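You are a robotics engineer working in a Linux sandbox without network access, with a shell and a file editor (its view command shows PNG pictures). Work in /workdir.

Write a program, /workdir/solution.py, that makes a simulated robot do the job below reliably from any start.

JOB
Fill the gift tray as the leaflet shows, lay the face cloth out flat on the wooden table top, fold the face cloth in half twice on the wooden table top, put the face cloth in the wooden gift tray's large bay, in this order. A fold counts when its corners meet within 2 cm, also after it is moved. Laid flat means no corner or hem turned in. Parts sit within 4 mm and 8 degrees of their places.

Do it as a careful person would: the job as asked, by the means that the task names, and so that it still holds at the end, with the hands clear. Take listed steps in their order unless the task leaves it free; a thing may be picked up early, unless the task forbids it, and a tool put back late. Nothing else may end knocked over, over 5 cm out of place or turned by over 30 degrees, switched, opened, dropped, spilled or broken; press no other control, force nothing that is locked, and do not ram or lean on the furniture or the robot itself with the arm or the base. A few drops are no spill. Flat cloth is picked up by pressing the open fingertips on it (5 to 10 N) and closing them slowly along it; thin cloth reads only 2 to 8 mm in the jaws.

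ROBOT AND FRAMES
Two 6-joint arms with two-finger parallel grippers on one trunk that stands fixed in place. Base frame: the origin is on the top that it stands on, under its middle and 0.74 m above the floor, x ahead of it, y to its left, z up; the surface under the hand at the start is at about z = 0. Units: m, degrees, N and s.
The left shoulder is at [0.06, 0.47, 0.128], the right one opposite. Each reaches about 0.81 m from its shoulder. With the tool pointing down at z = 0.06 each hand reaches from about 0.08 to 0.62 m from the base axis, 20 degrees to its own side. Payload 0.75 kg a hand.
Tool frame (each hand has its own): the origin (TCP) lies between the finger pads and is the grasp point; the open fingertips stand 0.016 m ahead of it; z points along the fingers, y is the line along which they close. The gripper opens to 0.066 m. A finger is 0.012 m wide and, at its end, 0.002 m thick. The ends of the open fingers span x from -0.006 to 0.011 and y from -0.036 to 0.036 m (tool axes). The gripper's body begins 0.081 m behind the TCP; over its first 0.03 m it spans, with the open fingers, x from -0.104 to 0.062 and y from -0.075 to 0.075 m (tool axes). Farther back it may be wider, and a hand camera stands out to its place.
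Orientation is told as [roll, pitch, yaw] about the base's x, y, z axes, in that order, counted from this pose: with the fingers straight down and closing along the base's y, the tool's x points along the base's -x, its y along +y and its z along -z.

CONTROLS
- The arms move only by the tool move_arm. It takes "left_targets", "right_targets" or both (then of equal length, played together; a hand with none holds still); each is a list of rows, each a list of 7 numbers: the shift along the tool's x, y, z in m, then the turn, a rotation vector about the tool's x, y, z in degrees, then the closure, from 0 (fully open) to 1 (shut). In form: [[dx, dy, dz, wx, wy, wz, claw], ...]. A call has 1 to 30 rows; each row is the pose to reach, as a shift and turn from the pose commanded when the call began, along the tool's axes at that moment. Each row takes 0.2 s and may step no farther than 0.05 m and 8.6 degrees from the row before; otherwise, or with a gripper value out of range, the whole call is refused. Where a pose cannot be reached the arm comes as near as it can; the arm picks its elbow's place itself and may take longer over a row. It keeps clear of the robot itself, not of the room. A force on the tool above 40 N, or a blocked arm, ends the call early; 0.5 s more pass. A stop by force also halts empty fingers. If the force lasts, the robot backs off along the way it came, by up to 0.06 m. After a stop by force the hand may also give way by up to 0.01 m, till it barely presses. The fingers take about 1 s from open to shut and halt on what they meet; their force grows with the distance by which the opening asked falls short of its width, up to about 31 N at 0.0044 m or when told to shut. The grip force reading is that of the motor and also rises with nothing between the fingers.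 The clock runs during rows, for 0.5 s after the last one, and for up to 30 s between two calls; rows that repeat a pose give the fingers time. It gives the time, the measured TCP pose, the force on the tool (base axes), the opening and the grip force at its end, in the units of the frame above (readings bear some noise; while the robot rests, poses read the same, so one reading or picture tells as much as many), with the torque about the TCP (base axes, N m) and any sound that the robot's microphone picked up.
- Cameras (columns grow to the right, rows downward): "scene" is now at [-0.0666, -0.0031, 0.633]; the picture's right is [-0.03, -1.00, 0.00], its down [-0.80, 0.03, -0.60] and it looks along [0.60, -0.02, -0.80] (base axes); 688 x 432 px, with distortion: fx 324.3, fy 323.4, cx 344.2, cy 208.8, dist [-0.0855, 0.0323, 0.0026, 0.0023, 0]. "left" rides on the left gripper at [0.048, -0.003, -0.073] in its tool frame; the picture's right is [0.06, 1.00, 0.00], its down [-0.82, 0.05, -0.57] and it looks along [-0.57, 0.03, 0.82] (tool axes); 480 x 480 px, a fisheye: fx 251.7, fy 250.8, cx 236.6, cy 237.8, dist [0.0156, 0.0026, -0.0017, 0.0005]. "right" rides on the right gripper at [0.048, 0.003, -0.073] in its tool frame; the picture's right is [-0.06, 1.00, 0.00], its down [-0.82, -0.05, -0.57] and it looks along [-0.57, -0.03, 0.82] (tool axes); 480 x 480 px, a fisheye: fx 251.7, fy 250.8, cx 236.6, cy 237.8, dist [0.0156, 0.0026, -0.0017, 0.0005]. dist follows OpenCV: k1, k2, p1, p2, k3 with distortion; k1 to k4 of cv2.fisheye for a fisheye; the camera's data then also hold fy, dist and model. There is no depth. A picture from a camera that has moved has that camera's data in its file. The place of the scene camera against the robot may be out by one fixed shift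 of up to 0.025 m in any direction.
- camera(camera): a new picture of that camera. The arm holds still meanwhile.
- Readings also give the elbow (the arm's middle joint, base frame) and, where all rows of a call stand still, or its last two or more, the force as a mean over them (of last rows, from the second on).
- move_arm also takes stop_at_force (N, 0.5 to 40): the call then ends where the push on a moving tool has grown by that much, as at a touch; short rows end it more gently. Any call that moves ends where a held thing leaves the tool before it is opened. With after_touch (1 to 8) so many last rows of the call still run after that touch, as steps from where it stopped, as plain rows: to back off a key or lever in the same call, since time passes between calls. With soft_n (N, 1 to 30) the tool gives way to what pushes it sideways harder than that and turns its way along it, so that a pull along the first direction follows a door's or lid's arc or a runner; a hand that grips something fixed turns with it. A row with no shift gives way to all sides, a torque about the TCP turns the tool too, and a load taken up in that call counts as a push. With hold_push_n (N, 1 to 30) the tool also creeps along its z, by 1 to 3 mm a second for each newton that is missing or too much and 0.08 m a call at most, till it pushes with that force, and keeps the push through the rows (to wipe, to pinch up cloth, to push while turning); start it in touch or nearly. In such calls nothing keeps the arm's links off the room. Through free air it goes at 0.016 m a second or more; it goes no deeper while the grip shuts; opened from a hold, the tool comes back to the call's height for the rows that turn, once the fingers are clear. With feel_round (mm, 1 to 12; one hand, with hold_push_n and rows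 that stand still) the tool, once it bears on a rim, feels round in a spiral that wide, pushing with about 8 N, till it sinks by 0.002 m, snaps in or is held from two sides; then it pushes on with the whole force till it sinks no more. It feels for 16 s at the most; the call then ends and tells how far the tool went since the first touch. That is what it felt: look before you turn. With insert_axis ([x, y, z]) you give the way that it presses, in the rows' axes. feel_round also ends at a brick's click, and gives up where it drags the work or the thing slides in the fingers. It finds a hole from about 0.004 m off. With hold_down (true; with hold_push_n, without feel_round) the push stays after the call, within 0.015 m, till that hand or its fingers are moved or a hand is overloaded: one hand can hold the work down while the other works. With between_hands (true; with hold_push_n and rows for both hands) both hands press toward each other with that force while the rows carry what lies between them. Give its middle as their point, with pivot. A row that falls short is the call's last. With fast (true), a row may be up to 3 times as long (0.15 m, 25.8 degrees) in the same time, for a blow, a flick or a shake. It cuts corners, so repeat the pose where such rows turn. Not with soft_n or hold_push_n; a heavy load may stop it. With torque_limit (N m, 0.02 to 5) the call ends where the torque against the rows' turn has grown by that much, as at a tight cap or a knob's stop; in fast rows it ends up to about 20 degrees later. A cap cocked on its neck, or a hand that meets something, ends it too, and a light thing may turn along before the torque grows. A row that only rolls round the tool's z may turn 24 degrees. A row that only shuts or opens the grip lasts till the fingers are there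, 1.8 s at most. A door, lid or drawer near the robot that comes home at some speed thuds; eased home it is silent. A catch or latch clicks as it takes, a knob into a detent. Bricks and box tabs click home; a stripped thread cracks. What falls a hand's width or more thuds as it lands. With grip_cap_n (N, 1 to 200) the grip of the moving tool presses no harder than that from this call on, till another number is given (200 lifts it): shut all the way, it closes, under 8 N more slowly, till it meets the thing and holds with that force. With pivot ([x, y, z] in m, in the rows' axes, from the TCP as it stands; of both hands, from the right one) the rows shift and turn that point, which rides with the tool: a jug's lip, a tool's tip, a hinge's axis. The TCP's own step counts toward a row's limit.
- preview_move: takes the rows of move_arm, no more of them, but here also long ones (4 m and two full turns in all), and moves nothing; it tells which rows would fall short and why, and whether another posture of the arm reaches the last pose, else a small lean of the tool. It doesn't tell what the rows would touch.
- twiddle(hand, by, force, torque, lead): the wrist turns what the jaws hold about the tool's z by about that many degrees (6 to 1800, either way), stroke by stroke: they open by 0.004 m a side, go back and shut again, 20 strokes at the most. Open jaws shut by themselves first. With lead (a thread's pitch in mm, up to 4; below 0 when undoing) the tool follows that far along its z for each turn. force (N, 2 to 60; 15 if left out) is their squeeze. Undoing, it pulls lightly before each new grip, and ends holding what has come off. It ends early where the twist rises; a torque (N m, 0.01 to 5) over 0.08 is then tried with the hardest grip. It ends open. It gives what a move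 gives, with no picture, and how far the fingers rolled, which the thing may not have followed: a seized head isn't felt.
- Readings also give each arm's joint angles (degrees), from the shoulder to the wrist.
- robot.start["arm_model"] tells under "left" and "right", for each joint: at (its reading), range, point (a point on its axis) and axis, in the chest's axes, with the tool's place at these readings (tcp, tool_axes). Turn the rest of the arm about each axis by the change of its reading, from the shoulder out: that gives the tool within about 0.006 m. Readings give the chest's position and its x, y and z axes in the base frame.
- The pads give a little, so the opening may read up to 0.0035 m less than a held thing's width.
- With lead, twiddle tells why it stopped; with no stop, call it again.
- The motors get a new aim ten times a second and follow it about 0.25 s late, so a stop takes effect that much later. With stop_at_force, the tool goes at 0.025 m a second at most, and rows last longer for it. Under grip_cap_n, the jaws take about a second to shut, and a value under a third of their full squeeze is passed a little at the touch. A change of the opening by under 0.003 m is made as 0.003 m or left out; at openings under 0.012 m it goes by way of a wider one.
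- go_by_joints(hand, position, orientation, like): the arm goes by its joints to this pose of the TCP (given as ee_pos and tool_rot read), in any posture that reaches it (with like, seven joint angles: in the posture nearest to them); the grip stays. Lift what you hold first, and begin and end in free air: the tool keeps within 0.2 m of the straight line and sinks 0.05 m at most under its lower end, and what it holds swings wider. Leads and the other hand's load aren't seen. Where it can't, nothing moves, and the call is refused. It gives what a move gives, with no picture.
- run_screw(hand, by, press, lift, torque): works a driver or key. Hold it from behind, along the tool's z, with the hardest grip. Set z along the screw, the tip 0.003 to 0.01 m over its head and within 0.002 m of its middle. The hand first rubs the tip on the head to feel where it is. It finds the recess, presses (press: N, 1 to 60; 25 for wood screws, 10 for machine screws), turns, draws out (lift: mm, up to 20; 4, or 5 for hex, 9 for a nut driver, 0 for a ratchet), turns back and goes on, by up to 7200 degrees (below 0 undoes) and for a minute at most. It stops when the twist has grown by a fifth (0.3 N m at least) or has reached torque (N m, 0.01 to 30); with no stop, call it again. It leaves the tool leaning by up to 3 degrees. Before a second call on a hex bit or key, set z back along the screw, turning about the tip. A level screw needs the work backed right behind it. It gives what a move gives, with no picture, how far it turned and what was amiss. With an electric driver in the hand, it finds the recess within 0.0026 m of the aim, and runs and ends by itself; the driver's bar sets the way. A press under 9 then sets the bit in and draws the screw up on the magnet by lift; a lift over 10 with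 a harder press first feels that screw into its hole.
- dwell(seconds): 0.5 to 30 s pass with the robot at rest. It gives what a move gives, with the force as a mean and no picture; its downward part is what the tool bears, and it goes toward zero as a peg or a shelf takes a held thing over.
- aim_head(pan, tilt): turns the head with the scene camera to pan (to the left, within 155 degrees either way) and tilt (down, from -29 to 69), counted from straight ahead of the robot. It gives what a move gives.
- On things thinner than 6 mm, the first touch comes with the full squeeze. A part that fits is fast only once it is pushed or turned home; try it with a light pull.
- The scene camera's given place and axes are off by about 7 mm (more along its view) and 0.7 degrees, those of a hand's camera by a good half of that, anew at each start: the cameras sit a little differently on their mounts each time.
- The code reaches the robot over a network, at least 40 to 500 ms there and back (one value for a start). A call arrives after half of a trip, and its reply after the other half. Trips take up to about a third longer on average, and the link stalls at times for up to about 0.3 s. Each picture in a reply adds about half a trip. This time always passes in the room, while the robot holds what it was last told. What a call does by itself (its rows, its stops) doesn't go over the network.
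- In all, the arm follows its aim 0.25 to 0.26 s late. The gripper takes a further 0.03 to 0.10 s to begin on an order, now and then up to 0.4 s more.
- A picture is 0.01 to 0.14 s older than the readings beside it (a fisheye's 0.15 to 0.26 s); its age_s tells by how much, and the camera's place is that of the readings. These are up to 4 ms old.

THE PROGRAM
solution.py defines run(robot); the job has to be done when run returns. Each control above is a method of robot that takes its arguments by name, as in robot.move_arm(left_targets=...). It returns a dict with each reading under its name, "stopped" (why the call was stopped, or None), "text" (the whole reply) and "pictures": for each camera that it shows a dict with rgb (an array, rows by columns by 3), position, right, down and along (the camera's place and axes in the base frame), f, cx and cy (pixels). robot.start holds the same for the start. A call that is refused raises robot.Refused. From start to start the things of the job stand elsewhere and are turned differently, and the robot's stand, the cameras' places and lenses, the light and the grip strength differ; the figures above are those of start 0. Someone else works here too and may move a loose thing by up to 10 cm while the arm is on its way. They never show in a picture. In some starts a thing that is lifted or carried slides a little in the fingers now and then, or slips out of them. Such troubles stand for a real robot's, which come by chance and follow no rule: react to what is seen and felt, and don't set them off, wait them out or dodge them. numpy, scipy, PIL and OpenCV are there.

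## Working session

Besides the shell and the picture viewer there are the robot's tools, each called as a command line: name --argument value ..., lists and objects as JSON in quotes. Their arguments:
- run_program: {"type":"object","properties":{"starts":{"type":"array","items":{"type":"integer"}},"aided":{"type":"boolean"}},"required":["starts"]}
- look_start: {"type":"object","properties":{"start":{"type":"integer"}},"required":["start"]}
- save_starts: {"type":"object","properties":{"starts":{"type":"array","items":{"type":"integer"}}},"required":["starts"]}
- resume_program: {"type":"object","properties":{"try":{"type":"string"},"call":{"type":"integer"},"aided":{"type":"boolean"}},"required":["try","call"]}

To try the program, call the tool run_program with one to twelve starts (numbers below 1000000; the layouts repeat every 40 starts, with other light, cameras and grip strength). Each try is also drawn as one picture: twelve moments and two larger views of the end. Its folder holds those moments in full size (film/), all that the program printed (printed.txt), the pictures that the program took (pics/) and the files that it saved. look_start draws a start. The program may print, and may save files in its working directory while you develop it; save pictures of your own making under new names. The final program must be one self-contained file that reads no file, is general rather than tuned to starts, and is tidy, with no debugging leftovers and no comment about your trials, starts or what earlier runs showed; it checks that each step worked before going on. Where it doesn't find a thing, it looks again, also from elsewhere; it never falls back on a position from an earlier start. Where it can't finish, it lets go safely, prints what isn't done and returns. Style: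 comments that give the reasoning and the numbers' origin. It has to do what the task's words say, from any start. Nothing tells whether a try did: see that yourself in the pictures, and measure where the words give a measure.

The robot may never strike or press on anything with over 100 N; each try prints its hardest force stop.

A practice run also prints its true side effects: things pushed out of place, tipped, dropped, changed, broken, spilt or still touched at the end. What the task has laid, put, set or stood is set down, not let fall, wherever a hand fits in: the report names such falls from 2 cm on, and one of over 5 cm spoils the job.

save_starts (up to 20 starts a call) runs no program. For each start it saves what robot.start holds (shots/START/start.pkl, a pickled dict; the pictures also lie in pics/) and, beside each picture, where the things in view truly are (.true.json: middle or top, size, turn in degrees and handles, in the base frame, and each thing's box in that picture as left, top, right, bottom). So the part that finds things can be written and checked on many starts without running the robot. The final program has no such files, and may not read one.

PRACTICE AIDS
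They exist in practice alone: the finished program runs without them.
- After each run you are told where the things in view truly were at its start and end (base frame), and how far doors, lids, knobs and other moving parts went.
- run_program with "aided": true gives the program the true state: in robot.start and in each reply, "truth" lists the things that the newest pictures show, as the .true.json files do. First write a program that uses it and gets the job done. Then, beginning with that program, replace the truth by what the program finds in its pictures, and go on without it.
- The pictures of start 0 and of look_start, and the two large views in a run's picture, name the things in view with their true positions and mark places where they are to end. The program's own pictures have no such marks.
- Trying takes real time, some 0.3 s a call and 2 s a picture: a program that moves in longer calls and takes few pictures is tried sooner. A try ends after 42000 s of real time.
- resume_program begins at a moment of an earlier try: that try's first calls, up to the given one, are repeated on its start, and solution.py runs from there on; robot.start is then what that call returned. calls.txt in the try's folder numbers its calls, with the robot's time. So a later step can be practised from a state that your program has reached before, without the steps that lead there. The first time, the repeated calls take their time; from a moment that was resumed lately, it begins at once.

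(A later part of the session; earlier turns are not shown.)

```bash
cd /workdir; ls; wc -l solution.py; cmp solution.py tmp/final_117.py && echo same
```

```text
build.py
pics
runs
shots
solution.py
src
start0
tmp
2034 solution.py
same
```

```bash
cd /workdir; ls runs/117_start176 runs/117_start176/pics; cat runs/117_start176/printed.txt; cat tmp/last.py
```

```text
runs/117_start176:
calls.txt
film
film.png
pics
printed.txt
solution.py

runs/117_start176/pics:
000_left.json
000_left.png
000_right.json
000_right.png
000_scene.json
000_scene.png
006_scene.json
006_scene.png
009_left.json
009_left.png
013_left.json
013_left.png
016_left.json
016_left.png
020_left.json
020_left.png
024_left.json
024_left.png
030_right.json
030_right.png
034_right.json
034_right.png
037_right.json
037_right.png
042_scene.json
042_scene.png
046_scene.json
046_scene.png
049_left.json
049_left.png
060_left.json
060_left.png
066_left.json
066_left.png
069_left.json
069_left.png
073_left.json
073_left.png
079_left.json
079_left.png
082_left.json
082_left.png
087_left.json
087_left.png
093_left.json
093_left.png
098_left.json
098_left.png
105_left.json
105_left.png
109_left.json
109_left.png
115_left.json
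115_left.png
118_left.json
118_left.png
126_left.json
126_left.png
132_left.json
132_left.png
135_left.json
135_left.png
139_left.json
139_left.png
144_left.json
144_left.png
148_left.json
148_left.png
152_scene.json
152_scene.png
155_right.json
155_right.png
169_scene.json
169_scene.png
172_left.json
172_left.png
173_right.json
173_right.png
195_scene.json
195_scene.png
196_scene.json
196_scene.png
199_left.json
199_left.png
200_right.json
200_right.png
213_left.json
213_left.png
214_right.json
214_right.png
223_scene.json
223_scene.png
226_right.json
226_right.png
236_right.json
236_right.png
244_scene.json
244_scene.png
247_left.json
247_left.png
254_scene.json
254_scene.png
262_left.json
262_left.png
265_left.json
265_left.png
The gift tray is filled, with the folded face cloth in its large bay.
import sys,glob,cv2,numpy as np
ims=[]
for d in sorted(glob.glob('/workdir/runs/%s_*'%sys.argv[1])):
    f=sorted(glob.glob(d+'/pics/*_left.png'))[-int(sys.argv[2]) if len(sys.argv)>2 else -2]
    im=cv2.imread(f)[60:400,70:410].copy(); cv2.putText(im,d.split('start')[-1],(4,18),0,.6,(0,255,255),2); ims.append(im)
while len(ims)%4: ims.append(np.zeros_like(ims[0]))
cv2.imwrite('/workdir/tmp/m.png',np.vstack([np.hstack(ims[i:i+4]) for i in range(0,len(ims),4)]))
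```

View /workdir/runs/117_start176/film.png

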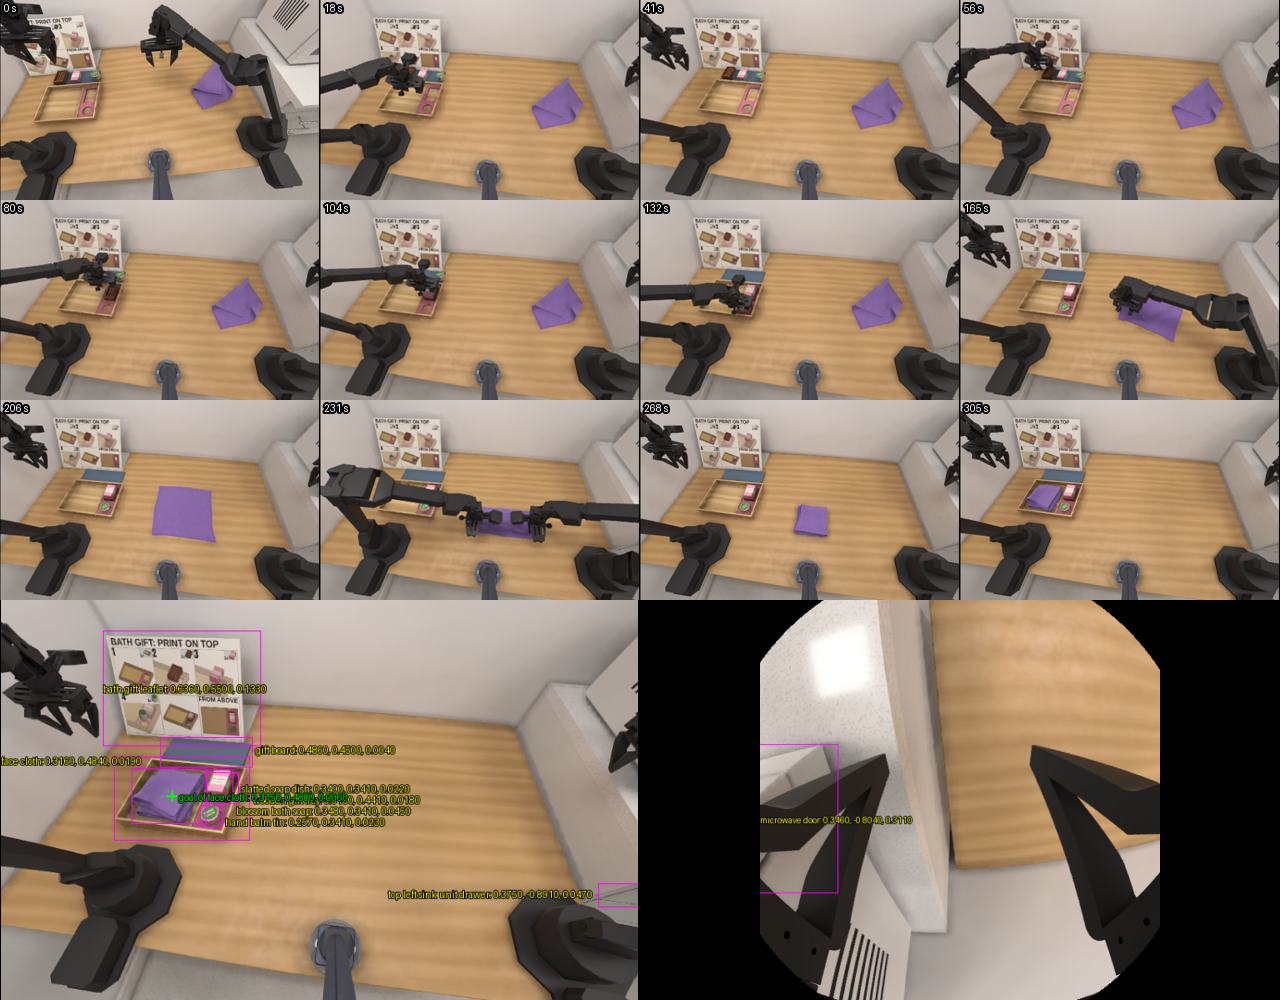

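```bash
cd /workdir; cat src/h_cloth.py
```

```text
from g_outline import *
# ----------------------------------------------------------------------------
# The cloth: spread, folded toward the robot, folded from right to left, laid in the bay.
# ----------------------------------------------------------------------------
LOOSE, FLAT, HALVED, QUARTERED, STOWED, FINISHED = range(6)
WORK_Y = -0.06              # middle line of the spread cloth: both hands reach all that they must from there
STAGE = vec(0.26, 0.04)     # where a corner is dragged to, within reach of both hands
PINCH_PUSH, PINCH_FORCE = 7, 14     # the full squeeze would leave lasting tucks; under 12 N the jaws stall
HEM_FORCE, HEM_OPENING = 10, 0.04
CORNER_OPENING = 0.048       # a narrower span of this stiff cloth doesn't buckle
HOVER = 0.07                # the fingertips' height for a look from the hand
# Round the second fold the outer layer's way is longer by pi times the layers' spacing, some 22 mm.
# Shifting the first fold's upper layer by half of that shares it out between the two ends.
STAGGER = 0.009
HEM_ALONG = 0.016           # a hem is gripped this far from its corners
RELEASE = 0.035             # the stack is let go this far beyond the bay's middle: the outer finger just has room
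ASIDE = 0.022               # it is gripped this far from its middle toward its open side, which would sag most
# Hanging free, the stack's layers fan out and curl, and they tuck under when it lands.  So it is towed, its
# tail always borne by the table or the tray.  How far the fingertips are short of the spot of release, and their
# height, which clears the soap by 0.03 m:
TOW = (0.24, 0.085), (0.15, 0.09), (0.09, 0.072), (0.04, 0.045), (0.008, 0.026), (0, 0.018)
# The way gone, and the share of its quarter turn that the hand has made by then.  The stack thus pivots about its
# open corner and meets the tray's wall squarely; a slanting drag would leave its lowest layer behind.
TURNING = (0, 0.07, 0.13, 0.2), (0, 0.5, 0.87, 1.1)     # it trails the hand by a tenth


def holds_cloth(arm):
    return 0.002 < arm.width < 0.025        # one pinched layer reads 4 to 6 mm, two read 8 to 13


def can_take(arm, corner):
    return all(arm.reaches(tips_at(corner.inside(0.035), z, down(heading(corner.inward)))) for z in (0, 0.10))


class Folder:
    def __init__(self, body, filler):
        self.body, self.filler = body, filler
        self.left, self.right = body.arms
        self.sides = {self.left: 1, self.right: -1}
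        self.stage, self.sweeps = LOOSE, 0
        self.outline = None     # as the head saw it last

    # ---- seeing ----

    def overview(self, layers=1):
        park(self.body, *self.body.arms)
        self.outline = Outline(self.body.look(), 0, layers * LAYER)
        note_cloth('over', self.outline.view, self.outline)  #dbg
        return self.outline

    def close_up(self, arm, around, layers=1):
        """The outline as the hand itself sees it, so that its own errors drop out of its moves."""
        outline = Outline(self.body.look(arm), 0, layers * LAYER, around, 0.12)
        note_cloth(arm.side, outline.view, outline)  #dbg
        # Head and hand agree to some 15 mm; beyond that someone has moved the cloth.
        if not holds_cloth(arm): log('  agree %.1f' % (1000 * outline.distance_from(self.outline)))  #dbg
        if not holds_cloth(arm) and outline.distance_from(self.outline) > 0.022:
            raise Trouble('the face cloth is not where it was')
        return outline

    def corner_from(self, arm, xy):
        corner = self.close_up(arm, xy).corner_near(xy)
        log('corner', arm.side, mm(corner.xy), 'from guess', mm(corner.xy - xy), '%.0f %.1f' % (corner.angle, 1000 * corner.rough))  #dbg
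        return corner

    # ---- gripping ----

    def hover(self, spots, opening):
        """Brings the fingertips over their spots, {arm: (xy, tool axes)}."""
        self.body.move({arm: [(tips_at(xy, z, R), opening) for z in (0.10, HOVER)] for arm, (xy, R) in spots.items()})

    def press(self, spots, height, push):
        """Presses the fingertips on their spots, where the cloth is that high.  Gives where they came down."""
        def lower(*heights, **options):
            self.body.move({arm: [(tips_at(xy, z, R), None) for z in heights] for arm, (xy, R) in spots.items()},
                           **options)

        lower(0.05, height + 0.014)
        self.body.settle(list(spots), 0.002, 4)
        lower(height - 0.002, step=0.006, touching=True)
        self.body.grip(spots, None, 5, hold_push_n=push)
        for arm, (xy, _) in spots.items(): log('landed', arm.side, mm(tips_of(arm.pose) - at(xy, 0)), STATE['reply'][arm.side + '_force'])  #dbg
        return {arm: tips_of(arm.pose)[:2] for arm in spots}

    def pinch(self, arms, force=PINCH_FORCE, thickest=0.011):
        """Shuts the pressed fingers slowly and lifts what they have got off the table."""
        stopped = self.body.grip(arms, 0, 5, hold_push_n=PINCH_PUSH, grip_cap_n=force)
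        # The buckling cloth can pass for a slip, or stall the jaws.
        if stopped or any(arm.width > thickest for arm in arms):
            log('NOTE regrip', stopped, mm([arm.width for arm in arms]))  #dbg
            self.body.grip(arms, 0, 2, hold_push_n=PINCH_PUSH, grip_cap_n=force + 4)
        for arm in arms: log('pinched', arm.side, 'w %.4f' % arm.width, mm(tips_of(arm.pose)), STATE['reply'][arm.side + '_finger_force'])  #dbg
        self.body.lift(arms, 0.012)

    def carry(self, paths, step=0.025, touching=False):
        """Moves the hands that hold the cloth through their poses, {arm: [pose, ...]}."""
        goals = {arm: [(T, None) for T in path] for arm, path in paths.items()}
        if not all(map(holds_cloth, paths)) or self.body.move(goals, step, touching=touching):
            raise Trouble('the face cloth was not held')

    def take_hem(self, ends, across, lean):
        """Both hands pinch the hem between two corners, {arm: xy}; the cloth lies toward `across` of it.

        The outer finger comes down just beside the hem.  The inner one doesn't slip on the cloth, so
        the jaws gather what lies up to its spot.  Gives the corners as the hands saw them.
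        """
        def spots():
            along = unit(ends[self.left] - ends[self.right])
            inward = left_of(along) * np.sign(left_of(along) @ across)
            return {arm: (ends[arm] - side * HEM_ALONG * along + 0.014 * inward,
                          down(heading(-side * along), lean, heading(-side * along)))
                    for arm, side in self.sides.items()}

        self.hover(spots(), HEM_OPENING)
        ends = {arm: self.corner_from(arm, xy).xy for arm, xy in ends.items()}
        self.press(spots(), LAYER, PINCH_PUSH)
        self.pinch(list(ends), force=HEM_FORCE)
        return ends

    # ---- spreading ----

    def set_down(self, ends, opening, shift=(0, 0)):
        """Lays what is pinched on the table, {arm: xy}, and undoes the pinch in touch, which irons
        its crease out.  The hands may shift meanwhile, so that a hem's inner finger stays at rest."""
        poses = {arm: tips_at(xy, 0.003, arm.aim[:3, :3]) for arm, xy in ends.items()}
        self.carry({arm: [T] for arm, T in poses.items()}, 0.008, touching=True)
        self.body.move({arm: [(pose(at(shift, 0)) @ T, opening)] for arm, T in poses.items()}, rows=6, touching=True)
        self.body.lift(ends, 0.04)

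    def drag(self, corner):
        """Draws the cloth by a corner to where both hands reach it.  The pinch goes across the
        diagonal, since that also throws small flaps open."""
        arm, yaw = self.right, heading(corner.inward)
        self.hover({arm: (corner.inside(0.038), down(yaw))}, CORNER_OPENING)
        corner = self.corner_from(arm, corner.xy)
        start = self.press({arm: (corner.inside(0.038), down(yaw))}, LAYER, PINCH_PUSH)[arm]
        self.pinch([arm])
        self.carry({arm: [tips_at(xy, z, down(yaw)) for xy, z in ((start, 0.03), (STAGE, 0.03), (STAGE, 0.016))]})
        self.set_down({arm: STAGE}, CORNER_OPENING)

    def spread(self, first, second):
        """Lifts the cloth by the hem between two corners till it hangs, and lays it down toward the robot."""
        apart = 12      # the hands lean apart, or their bodies would touch on a slack hem
        half = SIDE / 2 - HEM_ALONG - 0.006     # a little slack, lest they pull it out of each other's grip
        self.take_hem({self.left: first.xy, self.right: second.xy}, first.inward + second.inward, apart)

        def both(*way):     # x, z and lean of the fingertips; the lean lets the arms reach high enough
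            return {arm: [tips_at((x, WORK_Y + side * half), z,
                                  down(-90 * side, lean, -45 * side) if lean else down(-90 * side, apart, -90 * side))
                          for x, z, lean in way] for arm, side in self.sides.items()}

        self.carry(both((0.27, 0.06, 0), (0.40, 0.315, 40), (0.49, 0.315, 45)))
        self.carry(both((0.48, 0.275, 45), (0.40, 0.24, 40)))
        self.carry(both((0.255, 0.07, 20), (0.185, 0.016, 0)))
        self.set_down({arm: (0.175, WORK_Y + side * half) for arm, side in self.sides.items()},
                      HEM_OPENING, (-HEM_OPENING / 2, 0))

    def flatten(self):
        """One step toward a flat cloth.  True if it lies flat already."""
        outline = self.overview()
        edges = sorted(outline.free_edges(), key=lambda e: -unit(e[1].xy - e[0].xy) @ (0, -1))
        log('flatten', len(outline.corners), len(edges), '%.4f' % outline.area, mm([np.linalg.norm(a.xy - b.xy) for a, b in edges]))  #dbg
        lengths = [np.linalg.norm(a.xy - b.xy) for a, b in edges]
        if len(edges) == 4 and min(lengths) > 0.93 * max(lengths):     # a tucked corner shortens an edge by more
            return True
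        edges = [(a, b) for a, b in edges if (b.xy - a.xy)[1] < -0.1
                 and can_take(self.left, a) and can_take(self.right, b)]
        corners = [c for c in outline.corners if can_take(self.right, c) and c.inward @ (STAGE - c.xy) < 0.08]
        if edges:
            self.spread(*edges[0])
        elif corners:
            self.drag(min(corners, key=lambda c: c.inward @ (STAGE - c.xy)))
        return False

    def bring(self, corners, goal, ahead, layers):
        """Slides the cloth under the pressed fingertips, till its middle is at the goal and it faces ahead."""
        middle, skew = corners.mean(0), heading(corners[0] + corners[3] - corners[1] - corners[2]) - 90
        arm = self.right if self.right.reaches(tips_at(middle, 0.10, down(0))) else self.left
        self.hover({arm: (middle, down(skew))}, FULL_OPENING)
        self.press({arm: (middle, down(skew))}, layers * LAYER, 4)
        self.body.go(arm, tips_at(goal, tips_of(arm.aim)[2], down(heading(ahead))), step=0.015, touching=True)
        self.body.lift([arm], 0.05)

    # ---- folding ----

    def swing(self, starts, ends, stations):
        """Carries the held edge over an arc; stations are (share of the way, the fingertips' height)."""
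        self.carry({arm: [tips_at(starts[arm] + u * (ends[arm] - starts[arm]), z, arm.aim[:3, :3]) for u, z in stations]
                    for arm in starts})

    def unroll(self, arms, onward, opening, stroke):
        """Opens the jaws on a finished fold.  The inner finger keeps its place, lest it drag the layers;
        then it rises a little and strokes onward, which tips the gathered hem the right way."""
        self.body.move({arm: [(pose(at(onward * (opening - arm.width) / 2, 0)) @ arm.aim, opening)] for arm in arms},
                       rows=6, touching=True)
        way = (0, 0.012), (stroke, 0.014), (stroke, 0.06)
        self.body.move({arm: [(pose(at(onward * d, z)) @ arm.aim, None) for d, z in way] for arm in arms}, 0.012)

    def fold_first(self, corners):
        """Both hands bring the far edge onto the near one."""
        back = unit(corners[0] - corners[3])
        far = self.take_hem({self.left: corners[3], self.right: corners[2]}, back, 0)
        near = {arm: xy + (SIDE - 0.016) * back for arm, xy in far.items()}     # the pinch draws the cloth along

        def ends():     # the gathered hem unrolls to some 30 mm, and the stagger skews it a little
            along = unit(near[self.left] - near[self.right])
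            return {arm: near[arm] + (STAGGER - side * (HEM_ALONG + 0.002)) * along
                    - (0.028 - 0.0015 * side) * left_of(along) for arm, side in self.sides.items()}

        starts = {arm: tips_of(arm.aim)[:2] for arm in far}
        self.swing(starts, ends(), ((0.05, 0.03), (0.25, 0.08), (0.5, 0.095), (0.7, 0.08)))
        for arm in far:
            with contextlib.suppress(Trouble):      # if the corner is hidden now, the estimate has to do
                near[arm] = self.corner_from(arm, near[arm]).xy
        self.swing(starts, ends(), ((1, 0.028), (1, 0.012)))
        self.body.settle(self.body.arms, 0.0015, 3)
        for arm in near: log('fold1 w %.4f' % arm.width, 'end err', mm(tips_of(arm.pose) - at(ends()[arm], 0.012)))  #dbg
        self.unroll(self.body.arms, back, 0.046, 0)

    def fold_second(self, corners):
        """The right hand brings the middle of the right end, both layers, onto the left end."""
        arm, middle = self.right, 0.072
        inset = CORNER_OPENING / 2 + 0.0005     # the outer finger comes down on the very rim, which keeps that down
        along = unit(corners[0] - corners[1])
        ahead = -left_of(along)

        def end_seen(guess, outward):
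            """The point of an end that lies `middle` ahead of the open edge."""
            outline = self.close_up(arm, guess - 0.02 * ahead, 2)
            inner = guess - 0.04 * outward - 0.04 * ahead
            inner += (middle - outline.extent(inner + 0.015 * outward, -ahead, 0.016)) * ahead
            log('  end', mm(inner + outline.extent(inner, outward, 0.015) * outward - guess))  #dbg
            return inner + outline.extent(inner, outward, 0.015) * outward

        R = down(heading(ahead))
        self.hover({arm: (corners[1] + middle * ahead + inset * along, R)}, CORNER_OPENING)
        right_end = end_seen(corners[1] + middle * ahead, -along)
        left_end = right_end + corners[0] - corners[1] - 0.018 * along      # the pinch draws the cloth along
        landed = self.press({arm: (right_end + inset * along, R)}, 2 * LAYER, PINCH_PUSH)[arm]
        # From the end to the inner finger, and 12 mm by which the layers creep on when they are let go.
        held = landed - right_end + (arm.width / 2 + 0.012) * along
        held -= 2 * (held @ along) * along      # mirrored by the fold
        self.pinch([arm])
        if arm.width < 0.0055:
            raise Trouble('the pinch has missed a layer')
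        # Half way over, and a little toward the robot, the hand's camera has the left end in full view.
        self.swing({arm: landed}, {arm: left_end + held - 0.02 * ahead}, ((0.05, 0.03), (0.25, 0.08), (0.55, 0.09)))
        with contextlib.suppress(Trouble):
            left_end = end_seen(left_end, along)
        self.swing({arm: landed}, {arm: left_end + held}, ((0.75, 0.072), (1, 0.038), (1, 0.02)))
        self.body.settle([arm], 0.0015, 3)
        log('fold2 held', mm(held), 'end err', mm(tips_of(arm.pose) - at(left_end + held, 0.02)))  #dbg
        self.unroll([arm], along, FULL_OPENING, 0.025)

    def needs_sweep(self, outline, corners):
        return self.sweeps < 3 and outline.is_rolled(corners)       # what three sweeps don't shift is a shadow

    def sweep(self, corners, floor=0.0):
        """Strokes a rolled-back hem to the left, just above the flat layers.  It stands in a bow, so
        the fingers pass on both sides of its middle."""
        along = unit(corners[0] - corners[1])
        ahead = -left_of(along)
        way = [tips_at(corners[0] + 0.068 * ahead - short * along, floor + z, down(heading(-along)))
               for short, z in ((0.11, 0.09), (0.11, 0.033), (0.005, 0.033), (0.005, 0.09))]
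        self.body.go(self.left, *way[:2], opening=0.04, step=0.03)
        self.body.settle([self.left], 0.002, 3)
        self.body.go(self.left, *way[2:], step=0.012, touching=True)
        self.sweeps += 1

    # ---- into the tray ----

    def bay(self):
        """The middle of the large bay, and the way along the tray that leads to the left."""
        tray = self.filler.tray
        return apply(tray, at(LARGE_BAY, 0))[:2], tray[:2, 0] * np.sign(tray[1, 0])

    def stow(self, corners):
        """The left hand pinches the far edge, where the layers hang together, and tows the stack into the bay."""
        arm = self.left

        def rolled(facing):     # so the outer finger is on the table when the inner one is on the stack
            return down(facing - 90, 14, facing + 180)

        def towing(xy, z):
            share = np.interp(np.linalg.norm(xy - start), *TURNING)
            return tips_at(xy, z, rolled(heading(ahead) + share * (heading(onward) - heading(ahead))))

        self.filler.seek_tray(self.outline.view)
        ahead = unit(corners[2] + corners[3] - corners[0] - corners[1])
        middle = corners.mean(0) + ASIDE * left_of(ahead)
        self.hover({arm: (middle + 0.05 * ahead, down(heading(ahead) - 90))}, FULL_OPENING)
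        start = middle + (self.close_up(arm, middle + 0.075 * ahead, 4).extent(middle, ahead, 0.04) - 0.026) * ahead
        self.press({arm: (start, rolled(heading(ahead)))}, 0.009, PINCH_PUSH)
        self.pinch([arm], thickest=0.023)
        self.filler.seek_tray(self.body.look())     # someone may have moved it meanwhile
        bay, onward = self.bay()
        end = bay + RELEASE * onward + (ASIDE - 0.007) * left_of(onward)    # the pinch splays its open side
        # It sets off at 60 degrees; a sharper turn would push its open corner backward.
        way = [(start + gone * toward(heading(ahead) + 60), z) for gone, z in ((0.02, 0.035), (0.07, 0.06))]
        way += [(end - short * onward, z) for short, z in TOW]
        self.carry({arm: [towing(*station) for station in way]}, 0.016, touching=True)
        log('  bay', mm(bay), 'tips', mm(tips_of(arm.pose)), 'w %.4f' % arm.width)  #dbg
        self.body.go(arm, towing(end + 0.008 * onward, 0.02), opening=FULL_OPENING, rows=6, touching=True)
        self.body.go(arm, pose(UP * 0.06) @ arm.aim, step=0.012)

    def in_bay(self, points, margin):
        """Which of the points lie within the large bay, widened by the margin."""
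        local = apply(np.linalg.inv(levelled(self.filler.tray)), np.insert(points, 2, 0, -1))[..., :2]
        return (np.abs(local - LARGE_BAY) < vec(*BAY_SIZE) / 2 + margin).all(-1)

    def tidy(self):
        """One step toward a cloth that lies smooth and wholly inside the bay.  True if it does already."""
        arm = self.left     # it looks from a little ahead of the bay's middle, so that its fingers hide nothing
        bay, onward = self.bay()
        self.filler.travel(pose(at(bay + (0.008, 0), 0.22), down(0)), 0.12, opening=FULL_OPENING)
        outline = Outline(self.body.look(arm), FLOOR + 3 * LAYER, FLOOR + 4 * LAYER)
        self.filler.track_tray(outline.view)
        note_cloth('bay', outline.view, outline); rel('stowed'); checkpoint('stowed', self.body, self)  #dbg
        corners = outline.rectangle(SIDE / 2, SIDE / 2, 0.035)
        if corners is None:
            raise Trouble('the face cloth has come unfolded in the tray')
        as_folded = np.roll(corners, -1, 0)     # the tow has turned the stack by a quarter
        if self.needs_sweep(outline, as_folded):
            log('NOTE sweep in bay')  #dbg
            self.sweep(as_folded, FLOOR)
        elif not self.in_bay(outline.points, 0.004).all():
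            log('NOTE bring in bay')  #dbg
            self.bring(corners, bay, -left_of(onward), 5)
        else:
            return True
        return False

    # ---- the whole ----

    def advance(self):
        """Looks at the cloth and takes the next step that it needs.  True once it needs none."""
        # Each step, with the cloth's size and layers before it and where its middle should be.
        steps = {FLAT: (self.fold_first, (SIDE, SIDE), 1, (0.295, WORK_Y)),
                 HALVED: (self.fold_second, (SIDE / 2, SIDE), 2, (0.23, WORK_Y)),
                 QUARTERED: (self.stow, (SIDE / 2, SIDE / 2), 4, (0.235, 0.0))}
        if self.stage not in steps:
            self.stage += self.flatten() if self.stage == LOOSE else self.tidy()
            return self.stage == FINISHED
        step, size, layers, place = steps[self.stage]
        outline = self.overview(layers)
        corners = outline.rectangle(*size, 0.025)
        rel('step%d' % (self.stage - 1)); checkpoint('step%d' % (self.stage - 1), self.body, self, corners)  #dbg
        if self.stage == QUARTERED and self.in_bay(outline.middle, 0):
            self.stage = STOWED
        elif corners is None:       # a fold that was cut short at its very end has still done its work
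            folded = self.stage < QUARTERED and outline.rectangle(*steps[self.stage + 1][1], 0.015) is not None
            self.stage = self.stage + 1 if folded else LOOSE
        elif self.stage == QUARTERED and self.needs_sweep(outline, corners):
            log('NOTE sweep')  #dbg
            self.sweep(corners)
        elif np.linalg.norm(corners.mean(0) - place) > 0.03 or abs(heading(corners[0] - corners[1]) - 90) > 10:
            log('NOTE bring', mm(corners.mean(0) - place))  #dbg
            self.bring(corners, place, toward(0), layers)
        else:
            step(corners)
            self.stage += 1
        return False

    def fold_and_stow(self):
        if not self.body.persist(self.advance, 24):     # without any trouble it takes seven steps
            raise Trouble('the face cloth is not ' + ('laid out flat', 'folded', 'folded twice', 'in the bay',
                                                     'lying neatly in the bay')[self.stage])
```

```bash
cd /workdir; python3 - <<'E'
import cv2,numpy as np
d='runs/117_start176/pics/'
ims=[]
for n in ['226_right','236_right','247_left','262_left']:
    ims.append(cv2.imread(d+n+'.png'))
a=np.hstack(ims)
b=[]
for n in ['223_scene','244_scene','254_scene']:
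    im=cv2.imread(d+n+'.png')
    b.append(cv2.resize(im,(640,402)))
b=np.hstack(b)
cv2.imwrite('tmp/m.png',np.vstack([a,b]))
E
sed -n 222,266p runs/117_start176/calls.txt | cut -c1-220
```

```text
222 282.6 s camera
223 289.4 s move_arm
224 291.8 s move_arm
225 293.6 s move_arm
226 295.1 s move_arm
227 296.8 s move_arm
228 297.8 s dwell
229 297.9 s camera
230 299.8 s move_arm
231 300.9 s dwell
232 301.0 s camera
233 302.2 s dwell
234 304.4 s move_arm
235 305.2 s go_by_joints
```

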